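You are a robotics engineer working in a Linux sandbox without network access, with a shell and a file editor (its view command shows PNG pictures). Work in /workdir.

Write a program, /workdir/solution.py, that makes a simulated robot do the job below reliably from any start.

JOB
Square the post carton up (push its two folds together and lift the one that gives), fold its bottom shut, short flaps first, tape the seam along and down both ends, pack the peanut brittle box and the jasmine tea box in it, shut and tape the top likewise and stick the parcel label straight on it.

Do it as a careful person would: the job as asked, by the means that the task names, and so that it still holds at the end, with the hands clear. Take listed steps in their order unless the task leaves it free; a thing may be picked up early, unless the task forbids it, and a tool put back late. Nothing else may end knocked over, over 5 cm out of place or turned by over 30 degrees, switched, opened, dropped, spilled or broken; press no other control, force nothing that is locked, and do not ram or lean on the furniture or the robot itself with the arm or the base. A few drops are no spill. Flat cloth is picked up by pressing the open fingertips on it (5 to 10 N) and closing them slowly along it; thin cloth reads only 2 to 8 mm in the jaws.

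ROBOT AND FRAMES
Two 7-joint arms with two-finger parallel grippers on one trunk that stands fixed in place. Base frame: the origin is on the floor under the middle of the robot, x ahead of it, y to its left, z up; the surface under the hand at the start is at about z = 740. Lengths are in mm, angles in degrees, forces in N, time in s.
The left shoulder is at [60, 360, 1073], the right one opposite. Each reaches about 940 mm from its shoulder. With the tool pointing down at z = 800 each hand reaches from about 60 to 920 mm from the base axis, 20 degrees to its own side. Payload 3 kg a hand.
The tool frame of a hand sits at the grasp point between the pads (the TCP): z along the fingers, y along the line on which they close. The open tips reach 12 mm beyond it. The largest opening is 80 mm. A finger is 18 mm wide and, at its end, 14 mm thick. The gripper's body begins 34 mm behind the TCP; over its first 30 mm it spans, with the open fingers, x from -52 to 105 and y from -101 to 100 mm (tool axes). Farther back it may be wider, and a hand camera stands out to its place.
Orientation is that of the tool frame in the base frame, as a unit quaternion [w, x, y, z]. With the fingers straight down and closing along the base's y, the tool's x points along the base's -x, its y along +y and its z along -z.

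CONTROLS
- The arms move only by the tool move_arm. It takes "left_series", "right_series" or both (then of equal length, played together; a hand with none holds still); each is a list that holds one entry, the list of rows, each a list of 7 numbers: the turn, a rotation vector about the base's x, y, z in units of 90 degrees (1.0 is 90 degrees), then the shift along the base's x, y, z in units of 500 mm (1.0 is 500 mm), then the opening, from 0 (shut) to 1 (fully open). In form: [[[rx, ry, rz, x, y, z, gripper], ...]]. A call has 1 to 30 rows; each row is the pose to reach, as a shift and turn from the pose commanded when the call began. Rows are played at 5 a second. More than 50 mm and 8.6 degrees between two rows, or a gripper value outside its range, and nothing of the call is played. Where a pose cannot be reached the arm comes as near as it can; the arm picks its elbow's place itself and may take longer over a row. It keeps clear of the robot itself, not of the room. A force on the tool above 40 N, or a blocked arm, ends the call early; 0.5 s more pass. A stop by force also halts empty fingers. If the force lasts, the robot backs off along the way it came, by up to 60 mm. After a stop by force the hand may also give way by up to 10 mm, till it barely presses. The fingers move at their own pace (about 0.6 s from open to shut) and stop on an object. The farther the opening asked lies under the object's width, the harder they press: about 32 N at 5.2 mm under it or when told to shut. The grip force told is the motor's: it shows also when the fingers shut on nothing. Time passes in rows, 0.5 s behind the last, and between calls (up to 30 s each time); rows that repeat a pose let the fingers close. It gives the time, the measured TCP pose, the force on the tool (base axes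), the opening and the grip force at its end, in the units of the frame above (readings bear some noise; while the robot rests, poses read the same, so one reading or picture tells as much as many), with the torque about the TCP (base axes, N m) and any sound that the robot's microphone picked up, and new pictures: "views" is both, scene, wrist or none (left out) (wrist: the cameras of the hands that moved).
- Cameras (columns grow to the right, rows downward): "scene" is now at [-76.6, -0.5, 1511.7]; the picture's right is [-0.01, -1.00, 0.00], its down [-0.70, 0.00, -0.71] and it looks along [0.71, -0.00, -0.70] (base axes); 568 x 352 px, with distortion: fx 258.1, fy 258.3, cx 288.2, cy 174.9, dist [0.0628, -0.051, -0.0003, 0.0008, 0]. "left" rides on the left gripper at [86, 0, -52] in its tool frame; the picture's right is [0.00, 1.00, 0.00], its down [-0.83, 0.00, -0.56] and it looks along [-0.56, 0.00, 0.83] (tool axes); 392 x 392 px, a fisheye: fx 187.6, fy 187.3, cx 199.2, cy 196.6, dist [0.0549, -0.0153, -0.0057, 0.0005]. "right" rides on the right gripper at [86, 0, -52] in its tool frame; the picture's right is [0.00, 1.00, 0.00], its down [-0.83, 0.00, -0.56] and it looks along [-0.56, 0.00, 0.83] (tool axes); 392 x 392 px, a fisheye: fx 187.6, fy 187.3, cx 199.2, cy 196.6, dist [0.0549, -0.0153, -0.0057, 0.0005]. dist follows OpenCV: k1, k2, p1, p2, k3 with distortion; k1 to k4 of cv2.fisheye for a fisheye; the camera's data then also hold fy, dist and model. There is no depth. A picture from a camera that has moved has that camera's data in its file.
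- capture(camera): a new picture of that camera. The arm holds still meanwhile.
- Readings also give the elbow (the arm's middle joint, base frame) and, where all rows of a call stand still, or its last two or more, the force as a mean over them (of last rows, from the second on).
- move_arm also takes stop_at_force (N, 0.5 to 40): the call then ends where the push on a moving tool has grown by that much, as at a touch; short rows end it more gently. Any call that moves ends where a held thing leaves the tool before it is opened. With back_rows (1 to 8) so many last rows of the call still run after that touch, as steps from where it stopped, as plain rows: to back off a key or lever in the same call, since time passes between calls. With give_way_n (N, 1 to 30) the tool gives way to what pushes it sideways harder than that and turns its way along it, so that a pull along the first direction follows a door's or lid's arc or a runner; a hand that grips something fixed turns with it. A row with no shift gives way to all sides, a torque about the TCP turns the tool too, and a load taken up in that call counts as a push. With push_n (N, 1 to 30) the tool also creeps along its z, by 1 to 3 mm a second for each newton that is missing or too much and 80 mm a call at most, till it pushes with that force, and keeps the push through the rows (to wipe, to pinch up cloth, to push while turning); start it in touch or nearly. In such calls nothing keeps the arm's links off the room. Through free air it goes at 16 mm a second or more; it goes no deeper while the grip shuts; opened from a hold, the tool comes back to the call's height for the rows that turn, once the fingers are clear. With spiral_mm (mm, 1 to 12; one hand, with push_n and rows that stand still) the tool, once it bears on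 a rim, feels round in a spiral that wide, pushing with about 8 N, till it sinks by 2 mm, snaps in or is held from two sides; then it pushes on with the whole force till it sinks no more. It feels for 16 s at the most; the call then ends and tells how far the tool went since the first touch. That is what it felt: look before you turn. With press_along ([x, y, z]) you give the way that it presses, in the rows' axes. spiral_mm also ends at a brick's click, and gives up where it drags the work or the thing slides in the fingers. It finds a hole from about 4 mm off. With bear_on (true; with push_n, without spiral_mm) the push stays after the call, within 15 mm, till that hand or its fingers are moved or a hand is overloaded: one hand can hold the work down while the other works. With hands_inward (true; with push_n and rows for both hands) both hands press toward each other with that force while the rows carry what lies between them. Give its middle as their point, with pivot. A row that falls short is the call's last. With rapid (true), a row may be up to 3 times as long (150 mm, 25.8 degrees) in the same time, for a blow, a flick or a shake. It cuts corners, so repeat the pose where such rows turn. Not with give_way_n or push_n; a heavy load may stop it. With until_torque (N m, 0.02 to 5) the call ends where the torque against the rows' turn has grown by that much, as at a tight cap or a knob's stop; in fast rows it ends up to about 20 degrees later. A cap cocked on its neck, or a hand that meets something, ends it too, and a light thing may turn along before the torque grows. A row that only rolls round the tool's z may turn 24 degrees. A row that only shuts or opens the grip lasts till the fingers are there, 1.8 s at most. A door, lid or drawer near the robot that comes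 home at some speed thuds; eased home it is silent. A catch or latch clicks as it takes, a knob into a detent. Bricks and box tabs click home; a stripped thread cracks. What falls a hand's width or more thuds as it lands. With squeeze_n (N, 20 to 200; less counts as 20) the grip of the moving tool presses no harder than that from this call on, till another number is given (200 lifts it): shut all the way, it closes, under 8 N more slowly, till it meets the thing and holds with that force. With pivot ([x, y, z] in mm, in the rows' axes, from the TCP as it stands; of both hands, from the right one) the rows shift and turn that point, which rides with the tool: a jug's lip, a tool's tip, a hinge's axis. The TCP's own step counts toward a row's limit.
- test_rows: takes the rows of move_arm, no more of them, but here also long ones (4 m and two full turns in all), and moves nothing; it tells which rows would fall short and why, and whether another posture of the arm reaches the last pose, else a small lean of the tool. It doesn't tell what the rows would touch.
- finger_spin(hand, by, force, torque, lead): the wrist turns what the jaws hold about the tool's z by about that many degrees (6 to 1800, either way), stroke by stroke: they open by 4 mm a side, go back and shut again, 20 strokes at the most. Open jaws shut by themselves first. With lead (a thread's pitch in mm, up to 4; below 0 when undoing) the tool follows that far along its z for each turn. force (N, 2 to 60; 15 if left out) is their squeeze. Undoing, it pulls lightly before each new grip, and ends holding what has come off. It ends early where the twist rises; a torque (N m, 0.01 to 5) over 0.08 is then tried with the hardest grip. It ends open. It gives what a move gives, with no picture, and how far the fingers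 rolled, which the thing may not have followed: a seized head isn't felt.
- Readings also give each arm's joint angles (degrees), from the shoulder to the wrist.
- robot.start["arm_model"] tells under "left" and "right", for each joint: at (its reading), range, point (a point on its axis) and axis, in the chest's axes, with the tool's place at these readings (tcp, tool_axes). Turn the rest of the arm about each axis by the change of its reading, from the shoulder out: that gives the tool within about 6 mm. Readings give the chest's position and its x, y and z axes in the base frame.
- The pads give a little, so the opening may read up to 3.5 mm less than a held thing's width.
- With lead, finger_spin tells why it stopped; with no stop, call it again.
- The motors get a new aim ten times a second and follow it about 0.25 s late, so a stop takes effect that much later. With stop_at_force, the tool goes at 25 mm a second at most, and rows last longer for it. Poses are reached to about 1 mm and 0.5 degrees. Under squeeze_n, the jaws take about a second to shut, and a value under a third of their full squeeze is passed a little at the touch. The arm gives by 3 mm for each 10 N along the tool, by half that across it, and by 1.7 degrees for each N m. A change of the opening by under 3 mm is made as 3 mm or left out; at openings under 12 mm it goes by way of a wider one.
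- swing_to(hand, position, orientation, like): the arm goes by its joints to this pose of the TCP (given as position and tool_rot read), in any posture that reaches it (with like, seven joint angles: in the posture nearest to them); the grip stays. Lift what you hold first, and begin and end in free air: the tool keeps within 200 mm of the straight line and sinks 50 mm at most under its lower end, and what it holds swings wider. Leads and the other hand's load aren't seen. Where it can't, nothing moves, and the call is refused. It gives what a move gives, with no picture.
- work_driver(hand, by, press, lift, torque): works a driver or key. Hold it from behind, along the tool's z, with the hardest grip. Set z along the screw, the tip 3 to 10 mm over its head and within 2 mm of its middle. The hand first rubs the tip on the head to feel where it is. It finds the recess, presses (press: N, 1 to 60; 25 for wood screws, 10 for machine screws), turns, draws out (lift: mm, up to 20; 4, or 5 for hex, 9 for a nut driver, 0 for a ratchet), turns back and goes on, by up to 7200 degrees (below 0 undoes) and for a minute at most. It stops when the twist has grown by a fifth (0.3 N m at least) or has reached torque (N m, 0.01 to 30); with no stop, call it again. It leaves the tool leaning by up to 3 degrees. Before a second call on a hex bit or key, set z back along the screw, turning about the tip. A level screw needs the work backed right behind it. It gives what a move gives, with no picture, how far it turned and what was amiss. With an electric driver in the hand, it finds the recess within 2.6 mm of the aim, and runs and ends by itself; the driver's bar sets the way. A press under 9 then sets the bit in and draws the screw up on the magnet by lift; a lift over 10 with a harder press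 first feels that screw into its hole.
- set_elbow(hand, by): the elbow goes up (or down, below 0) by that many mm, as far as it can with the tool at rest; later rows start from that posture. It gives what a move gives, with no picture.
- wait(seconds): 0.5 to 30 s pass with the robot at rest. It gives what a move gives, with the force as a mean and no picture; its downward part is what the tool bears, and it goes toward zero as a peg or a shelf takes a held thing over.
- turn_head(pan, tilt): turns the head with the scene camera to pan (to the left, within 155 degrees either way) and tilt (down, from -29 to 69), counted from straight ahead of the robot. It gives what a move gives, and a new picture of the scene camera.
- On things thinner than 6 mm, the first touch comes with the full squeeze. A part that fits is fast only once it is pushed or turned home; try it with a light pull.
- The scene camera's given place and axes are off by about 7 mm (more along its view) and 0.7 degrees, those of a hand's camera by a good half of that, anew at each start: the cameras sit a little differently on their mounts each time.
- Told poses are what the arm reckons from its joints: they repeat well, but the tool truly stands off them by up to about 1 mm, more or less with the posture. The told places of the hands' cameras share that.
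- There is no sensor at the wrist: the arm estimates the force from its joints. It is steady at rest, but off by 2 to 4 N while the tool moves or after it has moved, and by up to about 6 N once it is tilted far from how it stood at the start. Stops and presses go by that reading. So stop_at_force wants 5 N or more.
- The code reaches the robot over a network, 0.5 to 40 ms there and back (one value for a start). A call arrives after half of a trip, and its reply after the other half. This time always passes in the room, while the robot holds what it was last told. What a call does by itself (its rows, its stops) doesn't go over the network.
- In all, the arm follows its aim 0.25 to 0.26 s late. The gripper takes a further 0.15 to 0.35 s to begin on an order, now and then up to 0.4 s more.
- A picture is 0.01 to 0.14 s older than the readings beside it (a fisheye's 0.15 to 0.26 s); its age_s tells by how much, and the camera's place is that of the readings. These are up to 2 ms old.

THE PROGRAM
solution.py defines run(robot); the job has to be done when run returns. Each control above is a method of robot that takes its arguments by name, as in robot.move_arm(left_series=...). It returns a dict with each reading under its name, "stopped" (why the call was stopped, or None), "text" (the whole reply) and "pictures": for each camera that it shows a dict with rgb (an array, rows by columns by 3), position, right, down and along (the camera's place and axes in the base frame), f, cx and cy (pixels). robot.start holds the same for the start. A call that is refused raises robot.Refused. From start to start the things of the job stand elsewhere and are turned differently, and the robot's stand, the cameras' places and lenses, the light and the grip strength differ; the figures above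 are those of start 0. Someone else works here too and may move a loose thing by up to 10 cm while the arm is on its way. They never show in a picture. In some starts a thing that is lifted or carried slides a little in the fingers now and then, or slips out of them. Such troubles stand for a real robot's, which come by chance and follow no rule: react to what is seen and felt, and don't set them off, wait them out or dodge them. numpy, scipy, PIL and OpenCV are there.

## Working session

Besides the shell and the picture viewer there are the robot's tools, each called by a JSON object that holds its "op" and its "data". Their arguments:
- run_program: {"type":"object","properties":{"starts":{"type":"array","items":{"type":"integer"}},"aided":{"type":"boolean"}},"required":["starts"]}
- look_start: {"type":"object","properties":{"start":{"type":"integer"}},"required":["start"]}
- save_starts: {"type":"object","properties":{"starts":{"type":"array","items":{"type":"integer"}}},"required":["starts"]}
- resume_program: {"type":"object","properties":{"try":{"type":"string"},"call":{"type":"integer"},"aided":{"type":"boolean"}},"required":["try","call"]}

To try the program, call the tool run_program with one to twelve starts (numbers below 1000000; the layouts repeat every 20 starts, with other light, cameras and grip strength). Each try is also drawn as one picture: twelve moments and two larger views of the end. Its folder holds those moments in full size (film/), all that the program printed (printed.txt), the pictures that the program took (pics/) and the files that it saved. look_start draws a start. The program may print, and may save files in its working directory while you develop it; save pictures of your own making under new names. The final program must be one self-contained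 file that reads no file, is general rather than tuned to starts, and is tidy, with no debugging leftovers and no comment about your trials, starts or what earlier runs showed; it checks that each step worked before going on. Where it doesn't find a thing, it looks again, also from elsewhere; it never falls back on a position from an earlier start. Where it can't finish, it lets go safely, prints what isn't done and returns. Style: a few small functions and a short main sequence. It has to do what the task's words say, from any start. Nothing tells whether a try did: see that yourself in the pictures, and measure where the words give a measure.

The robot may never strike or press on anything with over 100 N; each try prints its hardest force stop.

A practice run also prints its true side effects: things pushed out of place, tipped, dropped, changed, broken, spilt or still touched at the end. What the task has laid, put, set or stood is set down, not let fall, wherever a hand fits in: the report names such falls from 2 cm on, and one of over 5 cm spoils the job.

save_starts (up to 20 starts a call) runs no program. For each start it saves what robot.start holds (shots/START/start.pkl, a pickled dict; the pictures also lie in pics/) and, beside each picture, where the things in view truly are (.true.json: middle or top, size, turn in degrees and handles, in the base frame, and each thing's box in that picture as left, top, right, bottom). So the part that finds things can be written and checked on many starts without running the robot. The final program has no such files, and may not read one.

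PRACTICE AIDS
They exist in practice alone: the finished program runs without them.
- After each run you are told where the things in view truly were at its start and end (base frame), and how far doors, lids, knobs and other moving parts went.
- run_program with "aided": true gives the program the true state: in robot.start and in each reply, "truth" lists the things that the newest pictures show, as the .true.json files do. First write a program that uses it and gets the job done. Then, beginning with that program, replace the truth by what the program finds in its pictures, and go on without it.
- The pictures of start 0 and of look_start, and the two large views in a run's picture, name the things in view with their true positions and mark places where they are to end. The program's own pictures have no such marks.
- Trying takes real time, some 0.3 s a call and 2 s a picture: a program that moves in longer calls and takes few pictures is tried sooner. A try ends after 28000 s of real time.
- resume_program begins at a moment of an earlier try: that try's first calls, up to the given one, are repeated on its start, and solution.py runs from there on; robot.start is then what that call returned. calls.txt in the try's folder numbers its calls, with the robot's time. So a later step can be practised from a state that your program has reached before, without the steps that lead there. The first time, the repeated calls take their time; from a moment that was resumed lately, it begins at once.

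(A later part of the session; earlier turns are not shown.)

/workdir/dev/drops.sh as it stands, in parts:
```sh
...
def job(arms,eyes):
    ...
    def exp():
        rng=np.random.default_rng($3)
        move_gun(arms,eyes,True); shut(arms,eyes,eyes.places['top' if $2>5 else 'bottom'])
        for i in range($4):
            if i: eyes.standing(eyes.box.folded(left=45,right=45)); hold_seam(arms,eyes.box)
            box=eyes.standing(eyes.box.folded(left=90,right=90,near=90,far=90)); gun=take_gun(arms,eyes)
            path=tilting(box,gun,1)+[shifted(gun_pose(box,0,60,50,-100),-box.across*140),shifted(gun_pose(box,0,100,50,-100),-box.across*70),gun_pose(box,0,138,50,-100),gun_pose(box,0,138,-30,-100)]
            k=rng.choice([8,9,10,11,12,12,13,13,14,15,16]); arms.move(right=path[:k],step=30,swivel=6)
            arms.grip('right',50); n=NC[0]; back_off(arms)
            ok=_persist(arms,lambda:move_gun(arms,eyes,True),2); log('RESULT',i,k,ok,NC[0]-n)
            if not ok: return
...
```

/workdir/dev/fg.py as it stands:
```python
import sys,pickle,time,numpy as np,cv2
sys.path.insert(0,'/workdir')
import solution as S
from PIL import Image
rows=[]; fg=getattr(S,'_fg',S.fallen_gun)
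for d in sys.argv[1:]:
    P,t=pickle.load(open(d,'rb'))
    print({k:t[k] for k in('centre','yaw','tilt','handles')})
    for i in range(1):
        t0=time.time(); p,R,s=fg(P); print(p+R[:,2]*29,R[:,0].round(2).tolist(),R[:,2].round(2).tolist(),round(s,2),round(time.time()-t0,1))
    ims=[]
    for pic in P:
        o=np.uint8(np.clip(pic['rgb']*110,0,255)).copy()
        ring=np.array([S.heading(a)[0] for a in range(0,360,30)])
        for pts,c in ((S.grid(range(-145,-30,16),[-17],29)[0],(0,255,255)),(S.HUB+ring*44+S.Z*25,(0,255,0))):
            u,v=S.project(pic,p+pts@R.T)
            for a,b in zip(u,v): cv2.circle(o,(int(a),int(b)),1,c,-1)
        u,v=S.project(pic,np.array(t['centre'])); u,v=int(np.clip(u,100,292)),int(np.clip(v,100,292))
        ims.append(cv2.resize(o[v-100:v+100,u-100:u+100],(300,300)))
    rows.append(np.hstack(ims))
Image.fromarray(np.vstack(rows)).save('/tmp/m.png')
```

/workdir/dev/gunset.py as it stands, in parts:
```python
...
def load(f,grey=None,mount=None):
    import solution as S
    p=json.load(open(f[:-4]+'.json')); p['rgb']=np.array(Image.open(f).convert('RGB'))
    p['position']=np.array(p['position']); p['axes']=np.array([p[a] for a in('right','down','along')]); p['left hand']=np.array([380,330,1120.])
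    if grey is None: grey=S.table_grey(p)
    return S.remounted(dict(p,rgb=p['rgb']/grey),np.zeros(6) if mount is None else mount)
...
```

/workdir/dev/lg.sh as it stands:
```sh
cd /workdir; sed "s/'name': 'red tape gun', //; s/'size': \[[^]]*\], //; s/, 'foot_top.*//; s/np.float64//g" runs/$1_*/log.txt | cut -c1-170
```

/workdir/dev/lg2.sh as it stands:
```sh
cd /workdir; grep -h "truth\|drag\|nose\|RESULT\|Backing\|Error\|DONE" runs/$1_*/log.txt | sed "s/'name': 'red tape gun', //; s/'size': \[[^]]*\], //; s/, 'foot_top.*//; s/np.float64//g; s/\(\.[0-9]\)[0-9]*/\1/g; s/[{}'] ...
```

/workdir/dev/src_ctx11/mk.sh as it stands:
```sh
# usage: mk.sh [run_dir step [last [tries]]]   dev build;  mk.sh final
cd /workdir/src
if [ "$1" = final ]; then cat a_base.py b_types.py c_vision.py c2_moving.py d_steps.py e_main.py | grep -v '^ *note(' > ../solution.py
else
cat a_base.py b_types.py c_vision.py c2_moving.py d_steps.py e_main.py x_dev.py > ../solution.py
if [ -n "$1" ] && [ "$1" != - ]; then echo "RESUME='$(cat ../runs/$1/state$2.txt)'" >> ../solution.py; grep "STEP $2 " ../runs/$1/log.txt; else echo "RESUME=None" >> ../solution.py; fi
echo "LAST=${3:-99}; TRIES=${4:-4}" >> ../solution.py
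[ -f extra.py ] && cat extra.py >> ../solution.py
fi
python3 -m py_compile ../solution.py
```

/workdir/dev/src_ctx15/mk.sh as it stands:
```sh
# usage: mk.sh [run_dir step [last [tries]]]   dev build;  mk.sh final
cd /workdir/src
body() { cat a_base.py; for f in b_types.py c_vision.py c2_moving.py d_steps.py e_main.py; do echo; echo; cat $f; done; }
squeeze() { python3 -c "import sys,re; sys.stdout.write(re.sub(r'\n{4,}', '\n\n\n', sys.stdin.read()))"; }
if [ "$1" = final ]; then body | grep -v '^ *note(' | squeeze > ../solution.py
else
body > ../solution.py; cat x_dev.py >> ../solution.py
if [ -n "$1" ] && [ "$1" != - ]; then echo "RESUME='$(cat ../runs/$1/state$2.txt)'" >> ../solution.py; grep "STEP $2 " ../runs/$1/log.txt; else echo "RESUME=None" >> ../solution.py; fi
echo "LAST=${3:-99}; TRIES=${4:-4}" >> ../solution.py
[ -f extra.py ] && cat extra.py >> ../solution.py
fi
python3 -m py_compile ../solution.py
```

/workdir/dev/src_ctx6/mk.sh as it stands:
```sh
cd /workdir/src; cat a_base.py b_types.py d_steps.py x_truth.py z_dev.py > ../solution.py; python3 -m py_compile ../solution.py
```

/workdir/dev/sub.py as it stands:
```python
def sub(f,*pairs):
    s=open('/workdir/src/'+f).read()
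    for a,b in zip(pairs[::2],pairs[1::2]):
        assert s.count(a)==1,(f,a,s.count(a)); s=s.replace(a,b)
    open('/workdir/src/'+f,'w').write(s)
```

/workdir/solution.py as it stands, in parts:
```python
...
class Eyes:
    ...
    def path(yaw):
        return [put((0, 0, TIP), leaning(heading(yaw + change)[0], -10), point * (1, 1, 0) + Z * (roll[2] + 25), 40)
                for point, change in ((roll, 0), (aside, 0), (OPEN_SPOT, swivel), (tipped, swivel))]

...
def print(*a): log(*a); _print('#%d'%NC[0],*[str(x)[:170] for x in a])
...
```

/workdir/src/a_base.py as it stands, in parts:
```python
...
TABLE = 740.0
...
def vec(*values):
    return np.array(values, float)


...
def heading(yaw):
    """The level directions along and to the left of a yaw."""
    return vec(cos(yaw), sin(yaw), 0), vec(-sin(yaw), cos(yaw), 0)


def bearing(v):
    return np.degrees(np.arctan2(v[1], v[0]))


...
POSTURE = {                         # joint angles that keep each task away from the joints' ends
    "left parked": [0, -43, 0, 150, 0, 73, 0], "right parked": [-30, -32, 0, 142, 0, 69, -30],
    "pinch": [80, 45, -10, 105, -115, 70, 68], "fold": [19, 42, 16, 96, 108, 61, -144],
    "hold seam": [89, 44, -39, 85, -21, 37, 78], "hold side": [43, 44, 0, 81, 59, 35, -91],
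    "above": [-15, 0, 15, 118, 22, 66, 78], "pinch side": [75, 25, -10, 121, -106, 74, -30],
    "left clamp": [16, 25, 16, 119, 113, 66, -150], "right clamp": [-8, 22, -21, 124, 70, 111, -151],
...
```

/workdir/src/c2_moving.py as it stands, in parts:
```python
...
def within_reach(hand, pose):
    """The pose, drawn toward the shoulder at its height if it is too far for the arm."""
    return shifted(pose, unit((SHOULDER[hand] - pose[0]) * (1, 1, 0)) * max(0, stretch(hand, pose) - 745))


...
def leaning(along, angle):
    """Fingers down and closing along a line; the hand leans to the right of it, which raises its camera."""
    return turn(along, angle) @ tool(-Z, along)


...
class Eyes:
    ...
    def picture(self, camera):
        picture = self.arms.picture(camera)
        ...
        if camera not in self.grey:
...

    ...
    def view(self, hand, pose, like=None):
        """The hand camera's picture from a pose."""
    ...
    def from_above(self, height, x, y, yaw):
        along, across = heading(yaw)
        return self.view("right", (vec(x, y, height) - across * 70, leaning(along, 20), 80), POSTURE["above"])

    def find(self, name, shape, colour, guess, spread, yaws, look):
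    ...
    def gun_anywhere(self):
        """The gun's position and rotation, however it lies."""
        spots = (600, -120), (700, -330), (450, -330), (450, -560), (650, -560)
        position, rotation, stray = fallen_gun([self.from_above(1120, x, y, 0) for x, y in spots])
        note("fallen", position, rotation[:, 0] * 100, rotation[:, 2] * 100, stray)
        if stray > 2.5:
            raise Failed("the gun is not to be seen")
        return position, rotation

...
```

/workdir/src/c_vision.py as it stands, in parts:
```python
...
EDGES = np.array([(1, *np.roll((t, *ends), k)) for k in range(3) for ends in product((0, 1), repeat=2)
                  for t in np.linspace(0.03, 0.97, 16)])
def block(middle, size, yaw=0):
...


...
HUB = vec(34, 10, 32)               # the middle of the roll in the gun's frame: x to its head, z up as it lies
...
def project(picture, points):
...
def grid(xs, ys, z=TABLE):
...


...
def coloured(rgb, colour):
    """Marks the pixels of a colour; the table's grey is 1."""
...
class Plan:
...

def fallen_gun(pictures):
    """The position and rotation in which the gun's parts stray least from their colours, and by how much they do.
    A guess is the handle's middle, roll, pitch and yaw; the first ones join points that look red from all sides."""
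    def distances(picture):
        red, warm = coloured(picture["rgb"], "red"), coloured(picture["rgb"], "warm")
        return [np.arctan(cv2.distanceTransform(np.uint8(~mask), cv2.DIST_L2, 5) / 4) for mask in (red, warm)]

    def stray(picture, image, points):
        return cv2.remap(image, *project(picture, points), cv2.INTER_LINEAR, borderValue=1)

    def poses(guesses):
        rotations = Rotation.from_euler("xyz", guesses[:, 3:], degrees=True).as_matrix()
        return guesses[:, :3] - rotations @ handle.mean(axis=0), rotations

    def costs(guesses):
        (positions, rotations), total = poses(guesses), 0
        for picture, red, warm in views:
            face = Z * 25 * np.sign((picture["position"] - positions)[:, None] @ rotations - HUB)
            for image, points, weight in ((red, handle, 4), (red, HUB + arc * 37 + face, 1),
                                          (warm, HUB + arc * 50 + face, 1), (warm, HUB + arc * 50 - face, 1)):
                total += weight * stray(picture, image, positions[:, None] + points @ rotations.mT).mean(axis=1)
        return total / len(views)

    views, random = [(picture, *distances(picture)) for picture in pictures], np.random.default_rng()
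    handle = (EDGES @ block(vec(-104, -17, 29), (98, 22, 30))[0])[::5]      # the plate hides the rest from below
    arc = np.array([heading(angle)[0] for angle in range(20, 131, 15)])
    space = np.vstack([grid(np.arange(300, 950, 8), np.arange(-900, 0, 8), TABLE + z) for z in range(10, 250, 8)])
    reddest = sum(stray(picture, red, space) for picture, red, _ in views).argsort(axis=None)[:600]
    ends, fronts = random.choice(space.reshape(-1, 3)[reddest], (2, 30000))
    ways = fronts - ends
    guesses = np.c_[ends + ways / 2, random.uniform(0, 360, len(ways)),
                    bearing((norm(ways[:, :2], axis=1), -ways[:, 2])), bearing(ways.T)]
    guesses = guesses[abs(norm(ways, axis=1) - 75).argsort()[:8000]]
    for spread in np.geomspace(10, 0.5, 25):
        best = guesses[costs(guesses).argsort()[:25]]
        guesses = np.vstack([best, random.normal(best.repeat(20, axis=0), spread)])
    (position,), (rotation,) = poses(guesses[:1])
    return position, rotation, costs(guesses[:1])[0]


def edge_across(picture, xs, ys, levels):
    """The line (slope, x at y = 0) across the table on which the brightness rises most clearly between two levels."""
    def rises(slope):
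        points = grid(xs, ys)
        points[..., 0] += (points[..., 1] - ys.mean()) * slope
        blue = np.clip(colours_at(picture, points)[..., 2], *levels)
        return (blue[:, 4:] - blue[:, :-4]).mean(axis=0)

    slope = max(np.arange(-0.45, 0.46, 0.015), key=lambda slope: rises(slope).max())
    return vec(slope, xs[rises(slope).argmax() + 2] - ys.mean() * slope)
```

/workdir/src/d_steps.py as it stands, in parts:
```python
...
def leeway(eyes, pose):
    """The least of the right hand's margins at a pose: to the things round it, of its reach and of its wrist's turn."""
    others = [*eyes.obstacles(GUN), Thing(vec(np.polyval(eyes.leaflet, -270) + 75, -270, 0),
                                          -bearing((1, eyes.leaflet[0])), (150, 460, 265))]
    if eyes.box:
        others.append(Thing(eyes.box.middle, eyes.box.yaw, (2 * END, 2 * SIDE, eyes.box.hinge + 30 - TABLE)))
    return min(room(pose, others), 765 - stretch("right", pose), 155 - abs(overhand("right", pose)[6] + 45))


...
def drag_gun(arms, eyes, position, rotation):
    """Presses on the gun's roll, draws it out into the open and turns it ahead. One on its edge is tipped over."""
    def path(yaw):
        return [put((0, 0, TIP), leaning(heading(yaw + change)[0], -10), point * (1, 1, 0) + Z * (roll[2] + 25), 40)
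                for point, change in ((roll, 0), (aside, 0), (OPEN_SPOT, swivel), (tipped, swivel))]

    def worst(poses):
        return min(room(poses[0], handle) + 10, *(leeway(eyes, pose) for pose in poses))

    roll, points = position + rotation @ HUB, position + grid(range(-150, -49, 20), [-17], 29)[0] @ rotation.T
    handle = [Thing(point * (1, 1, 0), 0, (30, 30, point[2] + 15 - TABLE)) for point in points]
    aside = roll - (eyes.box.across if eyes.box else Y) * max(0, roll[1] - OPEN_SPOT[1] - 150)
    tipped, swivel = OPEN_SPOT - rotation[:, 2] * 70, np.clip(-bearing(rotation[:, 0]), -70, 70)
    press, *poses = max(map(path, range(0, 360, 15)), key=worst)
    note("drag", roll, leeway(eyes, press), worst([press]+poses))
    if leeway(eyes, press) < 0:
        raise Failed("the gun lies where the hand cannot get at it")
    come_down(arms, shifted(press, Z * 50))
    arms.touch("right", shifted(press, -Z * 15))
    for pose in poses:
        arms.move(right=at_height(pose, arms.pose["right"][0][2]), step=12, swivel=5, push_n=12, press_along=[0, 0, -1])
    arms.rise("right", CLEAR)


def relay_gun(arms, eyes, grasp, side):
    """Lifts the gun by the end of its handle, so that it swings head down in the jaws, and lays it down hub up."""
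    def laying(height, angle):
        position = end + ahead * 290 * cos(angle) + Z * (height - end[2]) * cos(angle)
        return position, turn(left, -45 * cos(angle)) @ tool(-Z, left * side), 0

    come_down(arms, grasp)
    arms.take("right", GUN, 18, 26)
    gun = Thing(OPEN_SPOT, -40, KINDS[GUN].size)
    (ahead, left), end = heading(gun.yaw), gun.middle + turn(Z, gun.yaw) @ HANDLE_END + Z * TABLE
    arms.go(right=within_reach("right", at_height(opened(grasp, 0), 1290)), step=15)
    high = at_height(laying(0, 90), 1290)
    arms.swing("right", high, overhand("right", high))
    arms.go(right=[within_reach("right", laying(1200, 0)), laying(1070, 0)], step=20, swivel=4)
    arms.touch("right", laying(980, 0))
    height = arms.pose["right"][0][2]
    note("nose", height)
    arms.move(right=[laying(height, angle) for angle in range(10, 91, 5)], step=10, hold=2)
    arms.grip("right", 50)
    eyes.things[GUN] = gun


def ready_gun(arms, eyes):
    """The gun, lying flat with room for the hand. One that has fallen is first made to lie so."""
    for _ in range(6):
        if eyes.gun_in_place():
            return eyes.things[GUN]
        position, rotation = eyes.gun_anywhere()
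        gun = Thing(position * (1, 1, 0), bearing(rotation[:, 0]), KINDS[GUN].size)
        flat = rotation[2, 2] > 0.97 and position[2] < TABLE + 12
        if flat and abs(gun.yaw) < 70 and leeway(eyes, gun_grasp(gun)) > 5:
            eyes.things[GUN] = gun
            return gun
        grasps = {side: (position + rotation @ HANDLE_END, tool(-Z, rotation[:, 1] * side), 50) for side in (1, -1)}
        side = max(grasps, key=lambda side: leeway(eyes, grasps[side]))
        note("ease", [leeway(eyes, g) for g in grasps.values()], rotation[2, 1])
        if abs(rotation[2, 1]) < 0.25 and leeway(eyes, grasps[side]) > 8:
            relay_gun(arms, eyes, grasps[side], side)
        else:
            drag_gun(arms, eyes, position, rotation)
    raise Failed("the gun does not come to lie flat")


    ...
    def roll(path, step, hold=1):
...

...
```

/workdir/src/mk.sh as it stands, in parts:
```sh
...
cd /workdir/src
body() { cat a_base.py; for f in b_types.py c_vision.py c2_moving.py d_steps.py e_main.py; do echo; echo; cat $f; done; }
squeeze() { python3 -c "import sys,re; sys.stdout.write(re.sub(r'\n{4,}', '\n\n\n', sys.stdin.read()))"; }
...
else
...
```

View /tmp/m.png

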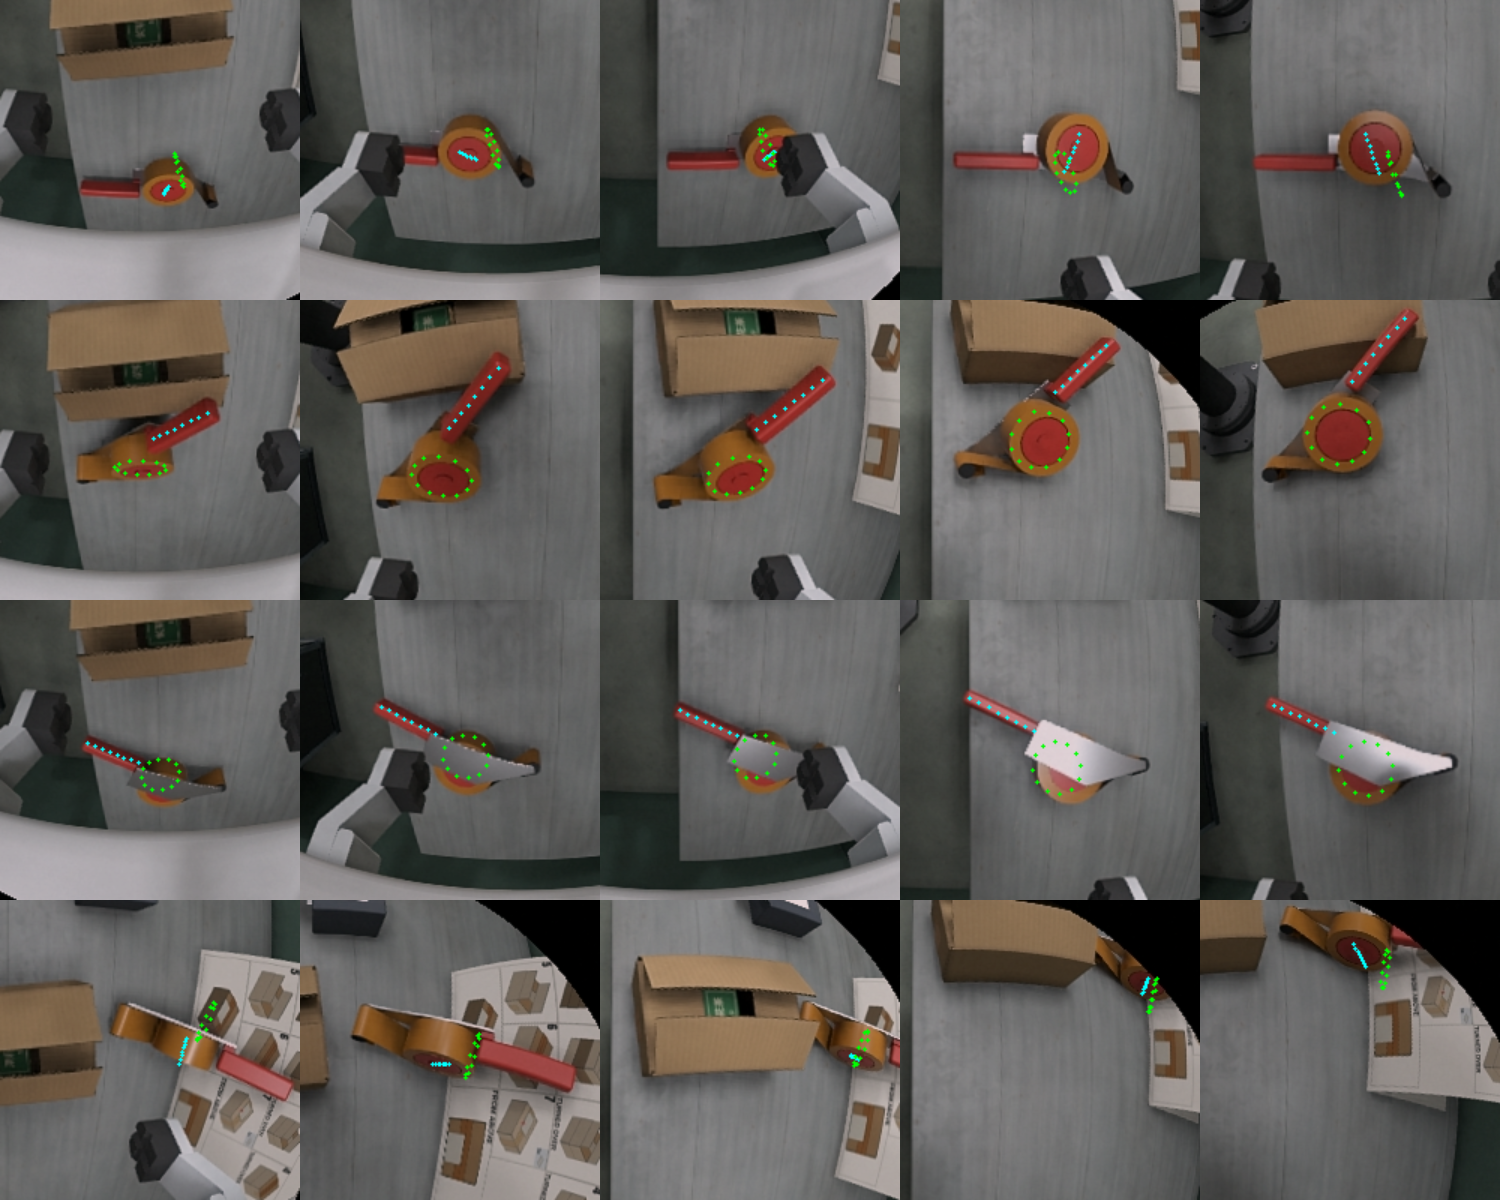

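```bash
cd /workdir/dev; python3 - <<'EOF'
from sub import sub
sub('c2_moving.py','''        """The gun's position and rotation, however it lies."""
        spots = (600, -120), (700, -330), (450, -330), (450, -560), (650, -560)
        position, rotation, stray = fallen_gun([self.from_above(1120, x, y, 0) for x, y in spots])
''','''        """The gun's position and rotation, however it lies: a look over the table, then from all round it."""
        def from_corners(x, y, reach):
            return fallen_gun([self.from_above(1120, x + a, y + b, 0) for a, b in product((-110, 110), (reach, -reach))])

        position, rotation, _ = from_corners(590, -420, 170)
        position, rotation, stray = from_corners(*np.clip((position - rotation[:, 0] * 60)[:2], (500, -600), (600, 0)), 110)
''')
sub('d_steps.py','eyes.box.hinge + 30 - TABLE','eyes.box.hinge - TABLE','laying(980, 0)','laying(930, 0)','abs(rotation[2, 1]) < 0.25','abs(rotation[2, 1]) < 0.42')
sub('c_vision.py','np.arange(300, 950, 8)','np.arange(300, 1000, 8)','''        (positions, rotations), total = poses(guesses), 0
''','''        positions, rotations = poses(guesses)
        total = np.maximum(0, TABLE + 15 - (positions + rotations @ HUB)[:, 2]) / 2
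''')
EOF
sed -i 's/\[8,9,10,11,12,12,13,13,14,15,16\]/[9,10,11,11,12,12,13,13,14]/' drops.sh; sh drops.sh 133_start239 13 2 8
```

```text
#377 STEP 13 shut and tape the top
```

{"op": "resume_program", "data": {"try": "133_start239", "call": 377, "aided": true}}

```text
start 239: the program ran to its end; ended at 1140 s after 212 calls; force stops 0; side effects: none; picture: runs/143_start239/film.png
truly, at the start (base frame, mm): post carton middle [642.0, -225.0, 742.0], turned -90.0 degrees; peanut brittle box middle [614.0, 32.0, 758.0], turned -96.0 degrees; post carton inside top [597.0, -225.0, 818.0], turned -90.0 degrees; jasmine tea box middle [525.0, 179.0, 760.0], turned 162.0 degrees; parcel label middle [717.0, 30.0, 815.0], turned -90.0 degrees; post carton back bottom flap middle [553.0, -375.0, 751.0], turned to 0.0 degrees (shut 90.0, open 0.0); post carton back wall middle [642.0, -375.0, 751.0], turned to 178.0 degrees (shut 90.0, open 0.0); label feeder middle [743.0, 30.0, 777.0], turned -90.0 degrees; post carton back top flap middle [731.0, -375.0, 751.0], turned to 0.0 degrees (shut 90.0, open 0.0); post carton front bottom flap middle [553.0, -225.0, 742.0], turned to 0.0 degrees (shut 90.0, open 0.0); post carton left bottom flap middle [557.0, -190.0, 748.0], turned to 0.0 degrees (shut 90.0, open 0.0); red tape gun middle [651.0, -636.0, 769.0], turned 10.0 degrees; post carton left wall middle [642.0, -190.0, 748.0], turned to 2.0 degrees (shut 90.0, open 0.0); post carton front top flap middle [731.0, -225.0, 742.0], turned to 0.0 degrees (shut 90.0, open 0.0); post carton left top flap middle [727.0, -190.0, 748.0], turned to 0.0 degrees (shut 90.0, open 0.0)
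truly, at the end (base frame, mm): post carton middle [604.0, -315.0, 792.0], turned -173.0 degrees; jasmine tea box middle [595.0, -242.0, 799.0], turned 97.0 degrees; parcel label middle [717.0, 30.0, 815.0], turned -90.0 degrees; red tape gun middle [613.0, -592.0, 767.0], turned -90.0 degrees; post carton front top flap middle [601.0, -285.0, 866.0], turned to 52.6 degrees (shut 90.0, open 0.0); post carton right top flap middle [522.0, -248.0, 841.0], turned to 87.2 degrees (shut 90.0, open 0.0)
truly, parts that move: post carton back bottom flap turns from 90 (shut) to 0 (open) degrees: 0 at the start, 0 to 90 on the way, 90 at the end; post carton back wall turns from 90 (shut) to 0 (open) degrees: 178 at the start, 90.1 to 178 on the way, 90.1 at the end; post carton back top flap turns from 90 (shut) to 0 (open) degrees: 0 at the start, -8.2 to 90.3 on the way, 52.6 at the end; post carton front bottom flap turns from 90 (shut) to 0 (open) degrees: 0 at the start, 0 to 90 on the way, 90 at the end; post carton left bottom flap turns from 90 (shut) to 0 (open) degrees: 0 at the start, 0 to 89.7 on the way, 89.7 at the end; post carton left wall turns from 90 (shut) to 0 (open) degrees: 2 at the start, 2 to 89.9 on the way, 89.9 at the end; post carton front top flap turns from 90 (shut) to 0 (open) degrees: 0 at the start, -9.5 to 90.3 on the way, 52.6 at the end; post carton left top flap turns from 90 (shut) to 0 (open) degrees: 0 at the start, -0.2 to 121.1 on the way, 87.2 at the end
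#561 Backing off: a pose is out of reach
#587 Backing off: a pose is out of reach
#589 DONE 1140.2
```

```bash
cd /workdir; sh dev/lg.sh 143 | grep -v "see card" | tail -28 | sed 's/\(\.[0-9][0-9]\)[0-9]*/\1/g'; awk '$1>=552 && $1<=563' runs/143_start239/joints.txt | sed 's/ L .* R / R /' | cut -c1-150
```

```text
#377 STEP 13 exp
#381   see red fish [ 649.7 -636.8    9.8] 0.98 [ 650. -636.   10.]
#453   see red fish [ 649.5 -636.8    9.9] 0.97 [ 650. -636.   10.]
#467   see red fish [ 418.5 -794.3 -180. ] 0.00 [ 788. -347. -144.]
#481 truth {'centre': [788.0, -347.0, 789.0], 'yaw': -144.0, 'tilt': 90
#491 truth {'centre': [788.0, -347.0, 789.0], 'yaw': -144.0, 'tilt': 90
#491 fallen [ 769.2 -323.   790.5] [-75.7 -52.6  38.8] [ 56.8 -82.3  -1. ] 0.78
#491 ease [(-85.12), (-85.12)] -0.92
#491 drag [ 758.3 -369.3  794.2] 41.22 41.22
#502   see red fish [ 574.1 -523.7  103.8] 0.28 [ 590. -475. -138.]
#516 truth {'centre': [590.0, -475.0, 767.0], 'yaw': -138.0, 'tilt': 176
#526 truth {'centre': [590.0, -475.0, 767.0], 'yaw': -138.0, 'tilt': 176
#526 fallen [ 590.5 -476.   798.1] [-73.3 -67.5   8.6] [ -8.4  -3.5 -99.6] 0.47
#526 ease [(-3.65), (-24.43)] 0.03
#526 drag [ 556.1 -492.7  769.5] 74.54 72.43
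#539   see red fish [ 585.6 -558.6   53.9] 0.22 [ 613. -592.  -90.]
#553 truth {'centre': [613.0, -592.0, 767.0], 'yaw': -90.0, 'tilt': 176
#561 Backing off: a pose is out of reach
#565   see red fish [ 606.6 -549.5   53. ] 0.16 [ 613. -592.  -90.]
#579 truth {'centre': [613.0, -592.0, 767.0], 'yaw': -90.0, 'tilt': 176
#587 Backing off: a pose is out of reach
#589 RESULT 0 13 False 131
#589 DONE 1140.2
552 move_arm R [-39, 40, 15, 53, 7, 96, 64] [700, -660, 1119] F[0, 0, 0] w79.9  
554 move_arm R [-41, -14, 16, 126, 22, 78, 56] [490, -492, 1119] F[0, 0, 0] w79.9  
556 move_arm R [-49, 8, 5, 99, 13, 86, 43] [490, -712, 1119] F[2, 2, 0] w79.9  
558 swing_to R [-28, 24, 14, 79, 13, 82, 72] [710, -492, 1119] F[-1, 0, 0] w79.9  
559 move_arm R [-28, 23, 14, 80, 14, 82, 72] [709, -492, 1119] F[0, 0, 0] w79.9  
561 move_arm R [-35, 55, 11, 26, 9, 108, 64] [708, -684, 1119] F[1, 0, -1] w79.9  
562 wait R [-35, 54, 11, 26, 9, 108, 64] [708, -683, 1119] F[0, 0, -1] w79.9  
563 swing_to R [-29, -32, -2, 142, -1, 69, -31] [379, -560, 1119] F[1, 1, 0] w79.9  
```

```bash
cd /workdir/dev; python3 - <<'EOF'
from sub import sub
sub('c2_moving.py','''        return self.view("right", (vec(x, y, height) - across * 70, leaning(along, 20), 80), POSTURE["above"])
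''','''        pose = vec(x, y, height) - across * 70, leaning(along, 20), 80
        return self.view("right", within_reach("right", pose), POSTURE["above"])
''')
EOF
sed -i 's/grep -h "truth\\|drag/grep -h "truth\\|drag/; s/ | cut -c1-130/ | cut -c1-130 | uniq -f1/' lg2.sh; sh drops.sh 133_start239 13 2 8
```

```text
#377 STEP 13 shut and tape the top
```

{"op": "resume_program", "data": {"try": "133_start239", "call": 377, "aided": true}}

```text
start 239: the program ran to its end; ended at 1056 s after 156 calls; force stops 0; side effects: none; picture: runs/144_start239/film.png
truly, at the start (base frame, mm): post carton middle [642.0, -225.0, 742.0], turned -90.0 degrees; peanut brittle box middle [614.0, 32.0, 758.0], turned -96.0 degrees; post carton inside top [597.0, -225.0, 818.0], turned -90.0 degrees; jasmine tea box middle [525.0, 179.0, 760.0], turned 162.0 degrees; parcel label middle [717.0, 30.0, 815.0], turned -90.0 degrees; post carton back bottom flap middle [553.0, -375.0, 751.0], turned to 0.0 degrees (shut 90.0, open 0.0); post carton back wall middle [642.0, -375.0, 751.0], turned to 178.0 degrees (shut 90.0, open 0.0); label feeder middle [743.0, 30.0, 777.0], turned -90.0 degrees; post carton back top flap middle [731.0, -375.0, 751.0], turned to 0.0 degrees (shut 90.0, open 0.0); post carton front bottom flap middle [553.0, -225.0, 742.0], turned to 0.0 degrees (shut 90.0, open 0.0); post carton left bottom flap middle [557.0, -190.0, 748.0], turned to 0.0 degrees (shut 90.0, open 0.0); red tape gun middle [651.0, -636.0, 769.0], turned 10.0 degrees; post carton left wall middle [642.0, -190.0, 748.0], turned to 2.0 degrees (shut 90.0, open 0.0); post carton front top flap middle [731.0, -225.0, 742.0], turned to 0.0 degrees (shut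 90.0, open 0.0); post carton left top flap middle [727.0, -190.0, 748.0], turned to 0.0 degrees (shut 90.0, open 0.0)
truly, at the end (base frame, mm): post carton middle [603.0, -315.0, 792.0], turned -173.0 degrees; jasmine tea box middle [593.0, -241.0, 799.0], turned 97.0 degrees; parcel label middle [717.0, 30.0, 815.0], turned -90.0 degrees; post carton front top flap middle [599.0, -285.0, 866.0], turned to 52.6 degrees (shut 90.0, open 0.0); post carton right top flap middle [520.0, -247.0, 841.0], turned to 87.2 degrees (shut 90.0, open 0.0)
truly, parts that move: post carton back bottom flap turns from 90 (shut) to 0 (open) degrees: 0 at the start, 0 to 90 on the way, 90 at the end; post carton back wall turns from 90 (shut) to 0 (open) degrees: 178 at the start, 90.1 to 178 on the way, 90.1 at the end; post carton back top flap turns from 90 (shut) to 0 (open) degrees: 0 at the start, -8.1 to 90.3 on the way, 52.6 at the end; post carton front bottom flap turns from 90 (shut) to 0 (open) degrees: 0 at the start, 0 to 90 on the way, 90 at the end; post carton left bottom flap turns from 90 (shut) to 0 (open) degrees: 0 at the start, 0 to 89.7 on the way, 89.7 at the end; post carton left wall turns from 90 (shut) to 0 (open) degrees: 2 at the start, 2 to 89.9 on the way, 89.9 at the end; post carton front top flap turns from 90 (shut) to 0 (open) degrees: 0 at the start, -9.6 to 90.3 on the way, 52.6 at the end; post carton left top flap turns from 90 (shut) to 0 (open) degrees: 0 at the start, 0 to 121.4 on the way, 87.2 at the end
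#495 Backing off: the right hand touched nothing
#529 Backing off: the right hand touched nothing
#533 DONE 1056.4
```

```bash
sh /workdir/dev/lg2.sh 144 | head -60
```

```text
#481 truth centre: [811, -286, 789], yaw: -108, tilt: 90
#491 drag [ 785.4 -246.2  860.6] 65 40.2
#495 Backing off: the right hand touched nothing
#515 truth centre: [811, -286, 789], yaw: -108, tilt: 90
#525 drag [ 787.8 -245.   860.2] 62.5 37.7
#529 Backing off: the right hand touched nothing
#533 RESULT 0 13 False 75
#533 DONE 1056.4
```

```bash
cd /workdir; python3 dev/fg.py runs/144_start239/views{481,491}.pkl
```

```text
{'centre': [811.0, -286.0, 789.0], 'yaw': -108.0, 'tilt': 90, 'handles': [[840.0, -197.0, 772.0]]}
[ 809.5 -284.1  795.4] [-0.33, -0.84, 0.43] [0.94, -0.3, 0.13] 1.31 0.5
{'centre': [811.0, -286.0, 789.0], 'yaw': -108.0, 'tilt': 90, 'handles': [[840.0, -197.0, 772.0]]}
[ 803.5 -233.6  832.7] [-0.44, -0.61, 0.66] [-0.89, 0.21, -0.39] 1.27 0.5
```

View /tmp/m.png

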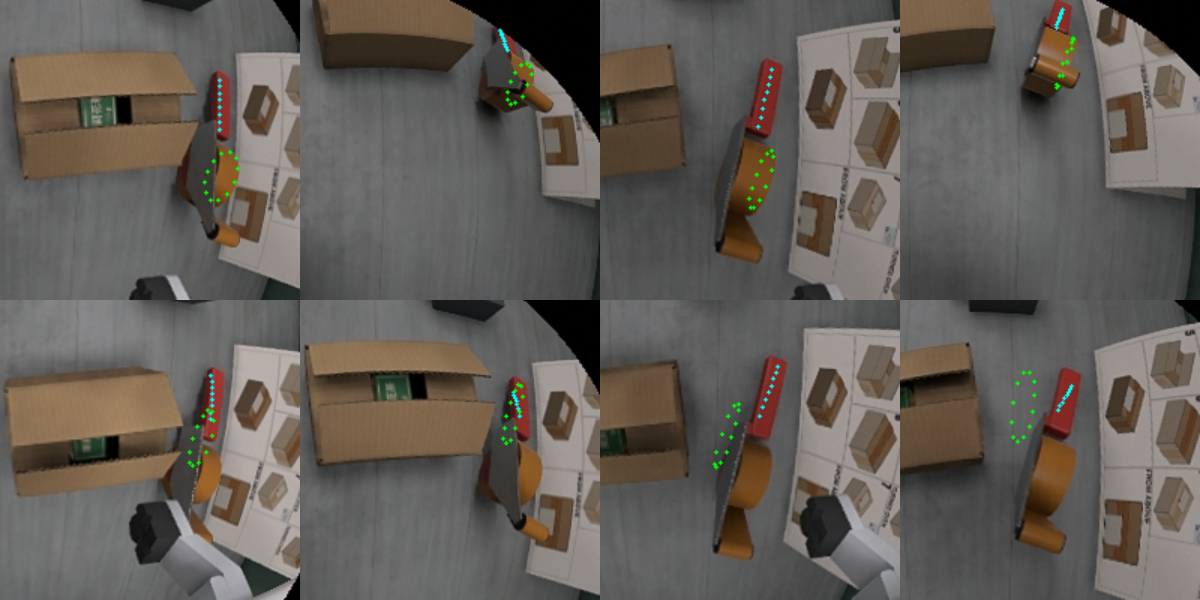

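```bash
cd /workdir/dev; python3 - <<'EOF'
from sub import sub
sub('c2_moving.py','''            return fallen_gun([self.from_above(1120, x + a, y + b, 0) for a, b in product((-110, 110), (reach, -reach))])

        position, rotation, _ = from_corners(590, -420, 170)
        position, rotation, stray = from_corners(*np.clip((position - rotation[:, 0] * 60)[:2], (500, -600), (600, 0)), 110)
''','''            return [self.from_above(1120, x + a, y + b, 0) for a, b in product((-110, 110), (reach, -reach))]

        pictures = from_corners(590, -420, 170)
        x, y, _ = fallen_gun(pictures)[0]
        position, rotation, stray = fallen_gun(pictures + from_corners(np.clip(x, 500, 640), max(y, -650), 100))
''')
sub('c_vision.py','''            face = Z * 25 * np.sign((picture["position"] - positions)[:, None] @ rotations - HUB)
            for image, points, weight in ((red, handle, 4), (red, HUB + arc * 37 + face, 1),
''','''            eye = (picture["position"] - positions)[:, None] @ rotations - HUB
            face, facing = Z * 25 * np.sign(eye), abs(eye[:, 0, 2]) / norm(eye[:, 0], axis=1)
            for image, points, weight in ((red, handle, 4), (red, HUB + arc * 37 + face, facing),
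''')
EOF
cd ../src; sh mk.sh; cd ..; cat > dev/fg2.py <<'EOF'
import sys,pickle,glob,numpy as np
sys.path.insert(0,'/workdir')
import solution as S
fg=getattr(S,'_fg',S.fallen_gun); last=None
for d in sorted(glob.glob('runs/1[345]*/views*.pkl')):
    P,t=pickle.load(open(d,'rb')); key=(t['centre'],t['yaw'])
    if len(P)==4:
        if last and last[0]==key: P=last[1]+P
        else: last=key,P; continue
    elif last and last[0]==key or (len(P)==5 and d.startswith('runs/139') and int(d[-7:-4])>450): continue
    last=key,P[:0]
    if not P or len(P)==4 and 0: continue
    out=[]
    for i in range(2):
        p,R,s=fg(P); out+=['%3.0f %3.0f %3.0f %4.2f'%(np.linalg.norm(p+R[:,2]*29-t['centre']),np.linalg.norm(p+R@[-89,-17,29]-t['handles'][0]),np.degrees(np.arccos(R[2,2]))-t['tilt'],s)]
    print(d[5:-4],len(P),t['tilt'],*out,sep=' | ')
EOF
python3 dev/fg2.py
```

```text
134_start239/views | 5 | 0 |   7   9   2 0.38 |   6   9   3 0.38
135_start249/views | 5 | 33 |  10   9   1 0.21 |  11   9   2 0.21
136_start239/views404 | 5 | 90 |  16  10 -10 0.55 |  17  10  -9 0.55
137_start239/views430 | 5 | 176 |   4   9  -4 0.46 |   4   9  -4 0.46
138_start239/views404 | 5 | 90 |  16  10 -10 0.53 |  16  10  -9 0.53
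138_start239/views430 | 5 | 176 |   4   8  -3 0.41 |   4   8  -2 0.41
139_start249/views389 | 5 | 90 |   8   7  -6 0.38 |   8   7  -6 0.37
139_start249/views415 | 5 | 176 |   4   8  -2 0.67 |   4   8  -2 0.67
139_start249/views439 | 5 | 176 |   8   8  -7 0.55 |   7   8  -6 0.55
140_start249/views389 | 5 | 90 |  13  16  -1 0.41 |  14  16  -1 0.41
140_start249/views464 | 5 | 90 |  16  18  -2 0.41 |  15  18  -2 0.41
140_start249/views591 | 5 | 90 |  15  18  -2 0.38 |  14  18  -1 0.38
141_start249/views384 | 5 | 0 |  95  90 120 0.81 |  94  91 120 0.81
142_start239/views1023 | 5 | 90 |  82  57 -18 2.41 |  81  57 -18 2.41
142_start239/views480 | 5 | 0 |   5   8   4 0.68 |   5   9   6 0.67
142_start239/views530 | 5 | 0 |   4   8   5 0.71 |   4   8   5 0.70
142_start239/views557 | 5 | 0 |   6   6   5 0.36 |   5   6   5 0.36
142_start239/views615 | 5 | 34 |   8   9   1 0.11 |   8   8   1 0.11
142_start239/views641 | 5 | 31 |   9  10  -1 0.10 |   9  10  -0 0.10
142_start239/views667 | 5 | 30 |   7   9   0 0.12 |   7   9   0 0.12
142_start239/views693 | 5 | 0 |   5   8  11 0.51 | 100  85  72 0.66
142_start239/views719 | 5 | 0 |  11  10   6 0.23 |  13  10   6 0.23
142_start239/views794 | 5 | 176 |   5   9  -4 0.52 |   5   9  -3 0.52
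142_start239/views820 | 5 | 176 |   2   4 -12 0.49 |   3   4 -13 0.48
142_start239/views846 | 5 | 176 |   3   6 -12 0.49 |   3   5 -11 0.49
142_start239/views872 | 5 | 176 |   5   6 -13 0.47 |   5   6 -14 0.47
142_start239/views896 | 5 | 176 |   3   5 -12 0.48 |   3   5 -11 0.48
142_start239/views922 | 5 | 175 |   2   5  -7 0.51 |   2   5  -7 0.51
142_start239/views948 | 5 | 175 |   3   4  -8 0.50 |   3   4  -8 0.50
143_start239/views491 | 8 | 90 |   7   8   1 0.47 |   7   8   0 0.47
143_start239/views526 | 8 | 176 |   3   8  -1 0.51 |   4   8  -2 0.51
143_start239/views579 | 8 | 176 |   3   8  -2 0.37 |   3   8  -2 0.37
144_start239/views491 | 8 | 90 |   8   4 -21 0.65 |   9   4 -20 0.65
144_start239/views515 | 4 | 90 |  10   5 -21 0.62 |  10   5 -21 0.62
144_start239/views525 | 4 | 90 |   4   5 -20 0.65 |   4   5 -20 0.65
```

```bash
cd /workdir/dev; python3 - <<'EOF'
s=open('/workdir/src/c_vision.py').read()
a=s.index('def fallen_gun'); b=s.index('def edge_across')
s=s[:a]+'''def fallen_gun(pictures):
    """The position and rotation in which the gun's parts stray least from their colours, and by how much they do.
    A guess is the handle's middle, roll, pitch and yaw; the first ones join points that look red from all sides."""
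    def distances(picture):
        red, warm = coloured(picture["rgb"], "red"), coloured(picture["rgb"], "warm")
        return [np.arctan(cv2.distanceTransform(np.uint8(~mask), cv2.DIST_L2, 5) / 4) for mask in (red, warm, ~red)]

    def stray(picture, image, points):
        return cv2.remap(image, *project(picture, points), cv2.INTER_LINEAR, borderValue=1)

    def poses(guesses):
        rotations = Rotation.from_euler("xyz", guesses[:, 3:], degrees=True).as_matrix()
        return guesses[:, :3] - rotations @ middle, rotations

    def costs(guesses):
        positions, rotations = poses(guesses)
        total = np.maximum(0, TABLE + 15 - (positions + rotations @ HUB)[:, 2])
        for picture, red, warm, not_red in views:
            eye = (picture["position"] - positions)[:, None] @ rotations - HUB
            eye /= norm(eye, axis=2, keepdims=True)
            face, beside = Z * 25 * np.sign(eye), np.cross(X, eye) / norm(eye[..., 1:], axis=2, keepdims=True)
            for image, points, weight in ((red, handle, 4), (not_red, middle + beside * [[-26], [26]], 2),
                                          (red, HUB + arc * 37 + face, abs(eye[:, 0, 2])),
                                          (warm, HUB + arc * 50 + face, 1), (warm, HUB + arc * 50 - face, 1)):
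                total += weight * stray(picture, image, positions[:, None] + points @ rotations.mT).mean(axis=1)
        return total / len(views)

    views, random = [(picture, *distances(picture)) for picture in pictures], np.random.default_rng()
    middle = vec(-104, -17, 29)                             # the plate hides the rest of handle and roll from below
    handle = (EDGES @ block(middle, (98, 22, 30))[0])[::5]
    arc = np.array([heading(angle)[0] for angle in range(20, 131, 15)])
    space = np.vstack([grid(np.arange(300, 1000, 8), np.arange(-900, 0, 8), TABLE + z) for z in range(10, 250, 8)])
    reddest = sum(stray(picture, red, space) for picture, red, *_ in views).argsort(axis=None)[:900]
    ends, fronts = random.choice(space.reshape(-1, 3)[reddest], (2, 50000))
    ways = fronts - ends
    guesses = np.c_[ends + ways / 2, random.uniform(0, 360, len(ways)),
                    bearing((norm(ways[:, :2], axis=1), -ways[:, 2])), bearing(ways.T)]
    guesses = guesses[abs(norm(ways, axis=1) - 75).argsort()[:15000]]
    for spread in np.geomspace(10, 0.5, 25):
        best = guesses[costs(guesses).argsort()[:25]]
        guesses = np.vstack([best, random.normal(best.repeat(20, axis=0), spread)])
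    (position,), (rotation,) = poses(guesses[:1])
    return position, rotation, costs(guesses[:1])[0]


'''+s[b:]
open('/workdir/src/c_vision.py','w').write(s)
EOF
cd ../src; sh mk.sh; cd ..; sed -i 's/range(2)/range(3)/' dev/fg2.py; python3 dev/fg2.py | awk -F'|' '{bad=0; for(i=4;i<=NF;i++){split($i,a," "); if(a[1]>20||a[3]>15||a[3]<-15) bad=1}; n++; if(bad) print} END{print n}'
```

```text
141_start249/views384 | 5 | 0 | 102  82 119 0.83 |  14  11   8 0.74 |  13  10   7 0.74
142_start239/views1023 | 5 | 90 | 126 140  40 2.76 |  66 140  42 2.71 |  66 140  43 2.71
144_start239/views491 | 8 | 90 |   8   4 -21 0.65 |   8   5 -21 0.65 |   9   4 -20 0.65
144_start239/views515 | 4 | 90 |  10   5 -21 0.62 |   9   6 -22 0.62 |   9   5 -22 0.62
144_start239/views525 | 4 | 90 |   3   6 -20 0.65 |   3   5 -20 0.65 |   4   5 -20 0.65
35
```

```bash
cd /workdir/dev; sh drops.sh 133_start239 13 2 8
```

```text
#377 STEP 13 shut and tape the top
```

{"op": "resume_program", "data": {"try": "133_start239", "call": 377, "aided": true}}

```text
start 239: the program ran to its end; ended at 1481 s after 398 calls; force stops 2, the hardest at 40 N; side effects: none; picture: runs/145_start239/film.png
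truly, at the start (base frame, mm): post carton middle [642.0, -225.0, 742.0], turned -90.0 degrees; peanut brittle box middle [614.0, 32.0, 758.0], turned -96.0 degrees; post carton inside top [597.0, -225.0, 818.0], turned -90.0 degrees; jasmine tea box middle [525.0, 179.0, 760.0], turned 162.0 degrees; parcel label middle [717.0, 30.0, 815.0], turned -90.0 degrees; post carton back bottom flap middle [553.0, -375.0, 751.0], turned to 0.0 degrees (shut 90.0, open 0.0); post carton back wall middle [642.0, -375.0, 751.0], turned to 178.0 degrees (shut 90.0, open 0.0); label feeder middle [743.0, 30.0, 777.0], turned -90.0 degrees; post carton back top flap middle [731.0, -375.0, 751.0], turned to 0.0 degrees (shut 90.0, open 0.0); post carton front bottom flap middle [553.0, -225.0, 742.0], turned to 0.0 degrees (shut 90.0, open 0.0); post carton left bottom flap middle [557.0, -190.0, 748.0], turned to 0.0 degrees (shut 90.0, open 0.0); red tape gun middle [651.0, -636.0, 769.0], turned 10.0 degrees; post carton left wall middle [642.0, -190.0, 748.0], turned to 2.0 degrees (shut 90.0, open 0.0); post carton front top flap middle [731.0, -225.0, 742.0], turned to 0.0 degrees (shut 90.0, open 0.0); post carton left top flap middle [727.0, -190.0, 748.0], turned to 0.0 degrees (shut 90.0, open 0.0)
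truly, at the end (base frame, mm): post carton middle [604.0, -312.0, 792.0], turned -173.0 degrees; jasmine tea box middle [594.0, -240.0, 799.0], turned 97.0 degrees; parcel label middle [717.0, 30.0, 815.0], turned -90.0 degrees; red tape gun middle [564.0, -534.0, 789.0], turned -83.0 degrees; post carton front top flap middle [600.0, -282.0, 866.0], turned to 52.6 degrees (shut 90.0, open 0.0); post carton right top flap middle [521.0, -245.0, 841.0], turned to 87.2 degrees (shut 90.0, open 0.0)
truly, parts that move: post carton back bottom flap turns from 90 (shut) to 0 (open) degrees: 0 at the start, 0 to 90 on the way, 90 at the end; post carton back wall turns from 90 (shut) to 0 (open) degrees: 178 at the start, 90.1 to 178 on the way, 90.1 at the end; post carton back top flap turns from 90 (shut) to 0 (open) degrees: 0 at the start, -8.1 to 90.3 on the way, 52.6 at the end; post carton front bottom flap turns from 90 (shut) to 0 (open) degrees: 0 at the start, 0 to 90 on the way, 90 at the end; post carton left bottom flap turns from 90 (shut) to 0 (open) degrees: 0 at the start, 0 to 89.7 on the way, 89.7 at the end; post carton left wall turns from 90 (shut) to 0 (open) degrees: 2 at the start, 2 to 89.9 on the way, 89.9 at the end; post carton front top flap turns from 90 (shut) to 0 (open) degrees: 0 at the start, -9.5 to 90.3 on the way, 52.6 at the end; post carton left top flap turns from 90 (shut) to 0 (open) degrees: 0 at the start, -0.1 to 123.8 on the way, 87.2 at the end
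#746 Backing off: the gun lies where the hand cannot get at it
#773 Backing off: the gun lies where the hand cannot get at it
#775 DONE 1481.1
```

```bash
sh /workdir/dev/lg2.sh 145 | head -70
```

```text
#481 truth centre: [777, -315, 794], yaw: -148, tilt: 63
#490 drag [ 749.8 -331.8  812.2] 47.8 47.8
#517 truth centre: [779, -419, 767], yaw: -169, tilt: 176
#525 drag [ 741.3 -421.1  775.7] 43.3 43.3
#552 truth centre: [622, -594, 767], yaw: -103, tilt: 176
#571 nose 1030.9
#590 RESULT 0 13 True 132
#634 truth centre: [659, -457, 789], yaw: -161, tilt: 90
#642 drag [ 624.8 -466.7  806.5] 101.2 96.7
#669 truth centre: [668, -533, 789], yaw: -166, tilt: 90
#677 drag [ 632.3 -540.7  801.5] 97.4 89
#704 truth centre: [598, -552, 789], yaw: -119, tilt: 90
#712 drag [ 577.5 -583.   798.7] 88.2 77.4
#737 truth centre: [564, -534, 789], yaw: -83, tilt: 90
#746 drag [ 537.2 -305.9  756.3] -27.9 -27.9
#746 Backing off: the gun lies where the hand cannot get at it
#764 truth centre: [564, -534, 789], yaw: -83, tilt: 90
#773 drag [ 536.2 -309.7  755.2] -24.2 -24.2
#773 Backing off: the gun lies where the hand cannot get at it
#775 RESULT 1 11 False 164
#775 DONE 1481.1
```

```bash
cd /workdir/dev; python3 - <<'EOF'
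from sub import sub
sub('c_vision.py','''        return [np.arctan(cv2.distanceTransform(np.uint8(~mask), cv2.DIST_L2, 5) / 4) for mask in (red, warm, ~red)]''',
'''        return [np.arctan(cv2.distanceTransform(np.uint8(m), cv2.DIST_L2, 5) / 4) for m in (~red, ~warm, red, warm)]''',
'for picture, red, warm, not_red in views','for picture, red, warm, not_red, not_warm in views',
'''                                          (red, HUB + arc * 37 + face, abs(eye[:, 0, 2])),
''','''                                          (red, HUB + arc * 37 + face, abs(eye[:, 0, 2])),
                                          (not_warm, HUB + beside * [[-66], [66]], 0.7),
''')
sub('d_steps.py','''point * (1, 1, 0) + Z * (roll[2] + 25), 40)
''','''vec(*point[:2], roll[2] + 25), opening)
''','''    press, *poses = max(''','''    opening = 40 if abs(rotation[2, 2]) > 0.9 else 0
    press, *poses = max(''')
EOF
sh drops.sh 133_start239 13 3 8; cd ..; python3 dev/fg2.py | awk -F'|' '{bad=0; for(i=4;i<=NF;i++){split($i,a," "); if(a[1]>20||a[3]>15||a[3]<-15) bad=1; if(a[4]>m&&a[4]<2)m=a[4]}; n++; if(bad) print} END{print n,m}'
```

```text
#377 STEP 13 shut and tape the top
142_start239/views1023 | 5 | 90 |  68 141  42 2.74 | 124 136  33 2.88 |  68 141  43 2.74
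144_start239/views491 | 8 | 90 |   8   4 -21 0.71 |   9   4 -20 0.71 |   8   4 -21 0.71
144_start239/views515 | 4 | 90 |  10   5 -20 0.63 |  10   4 -20 0.63 |  10   4 -20 0.63
144_start239/views525 | 4 | 90 |   7   5 -20 0.77 |   7   5 -20 0.77 |   7   5 -20 0.77
145_start239/views764 | 8 | 90 |  30   7  -6 0.57 |  30   7  -6 0.57 |  30   7  -6 0.57
36 0.77
```

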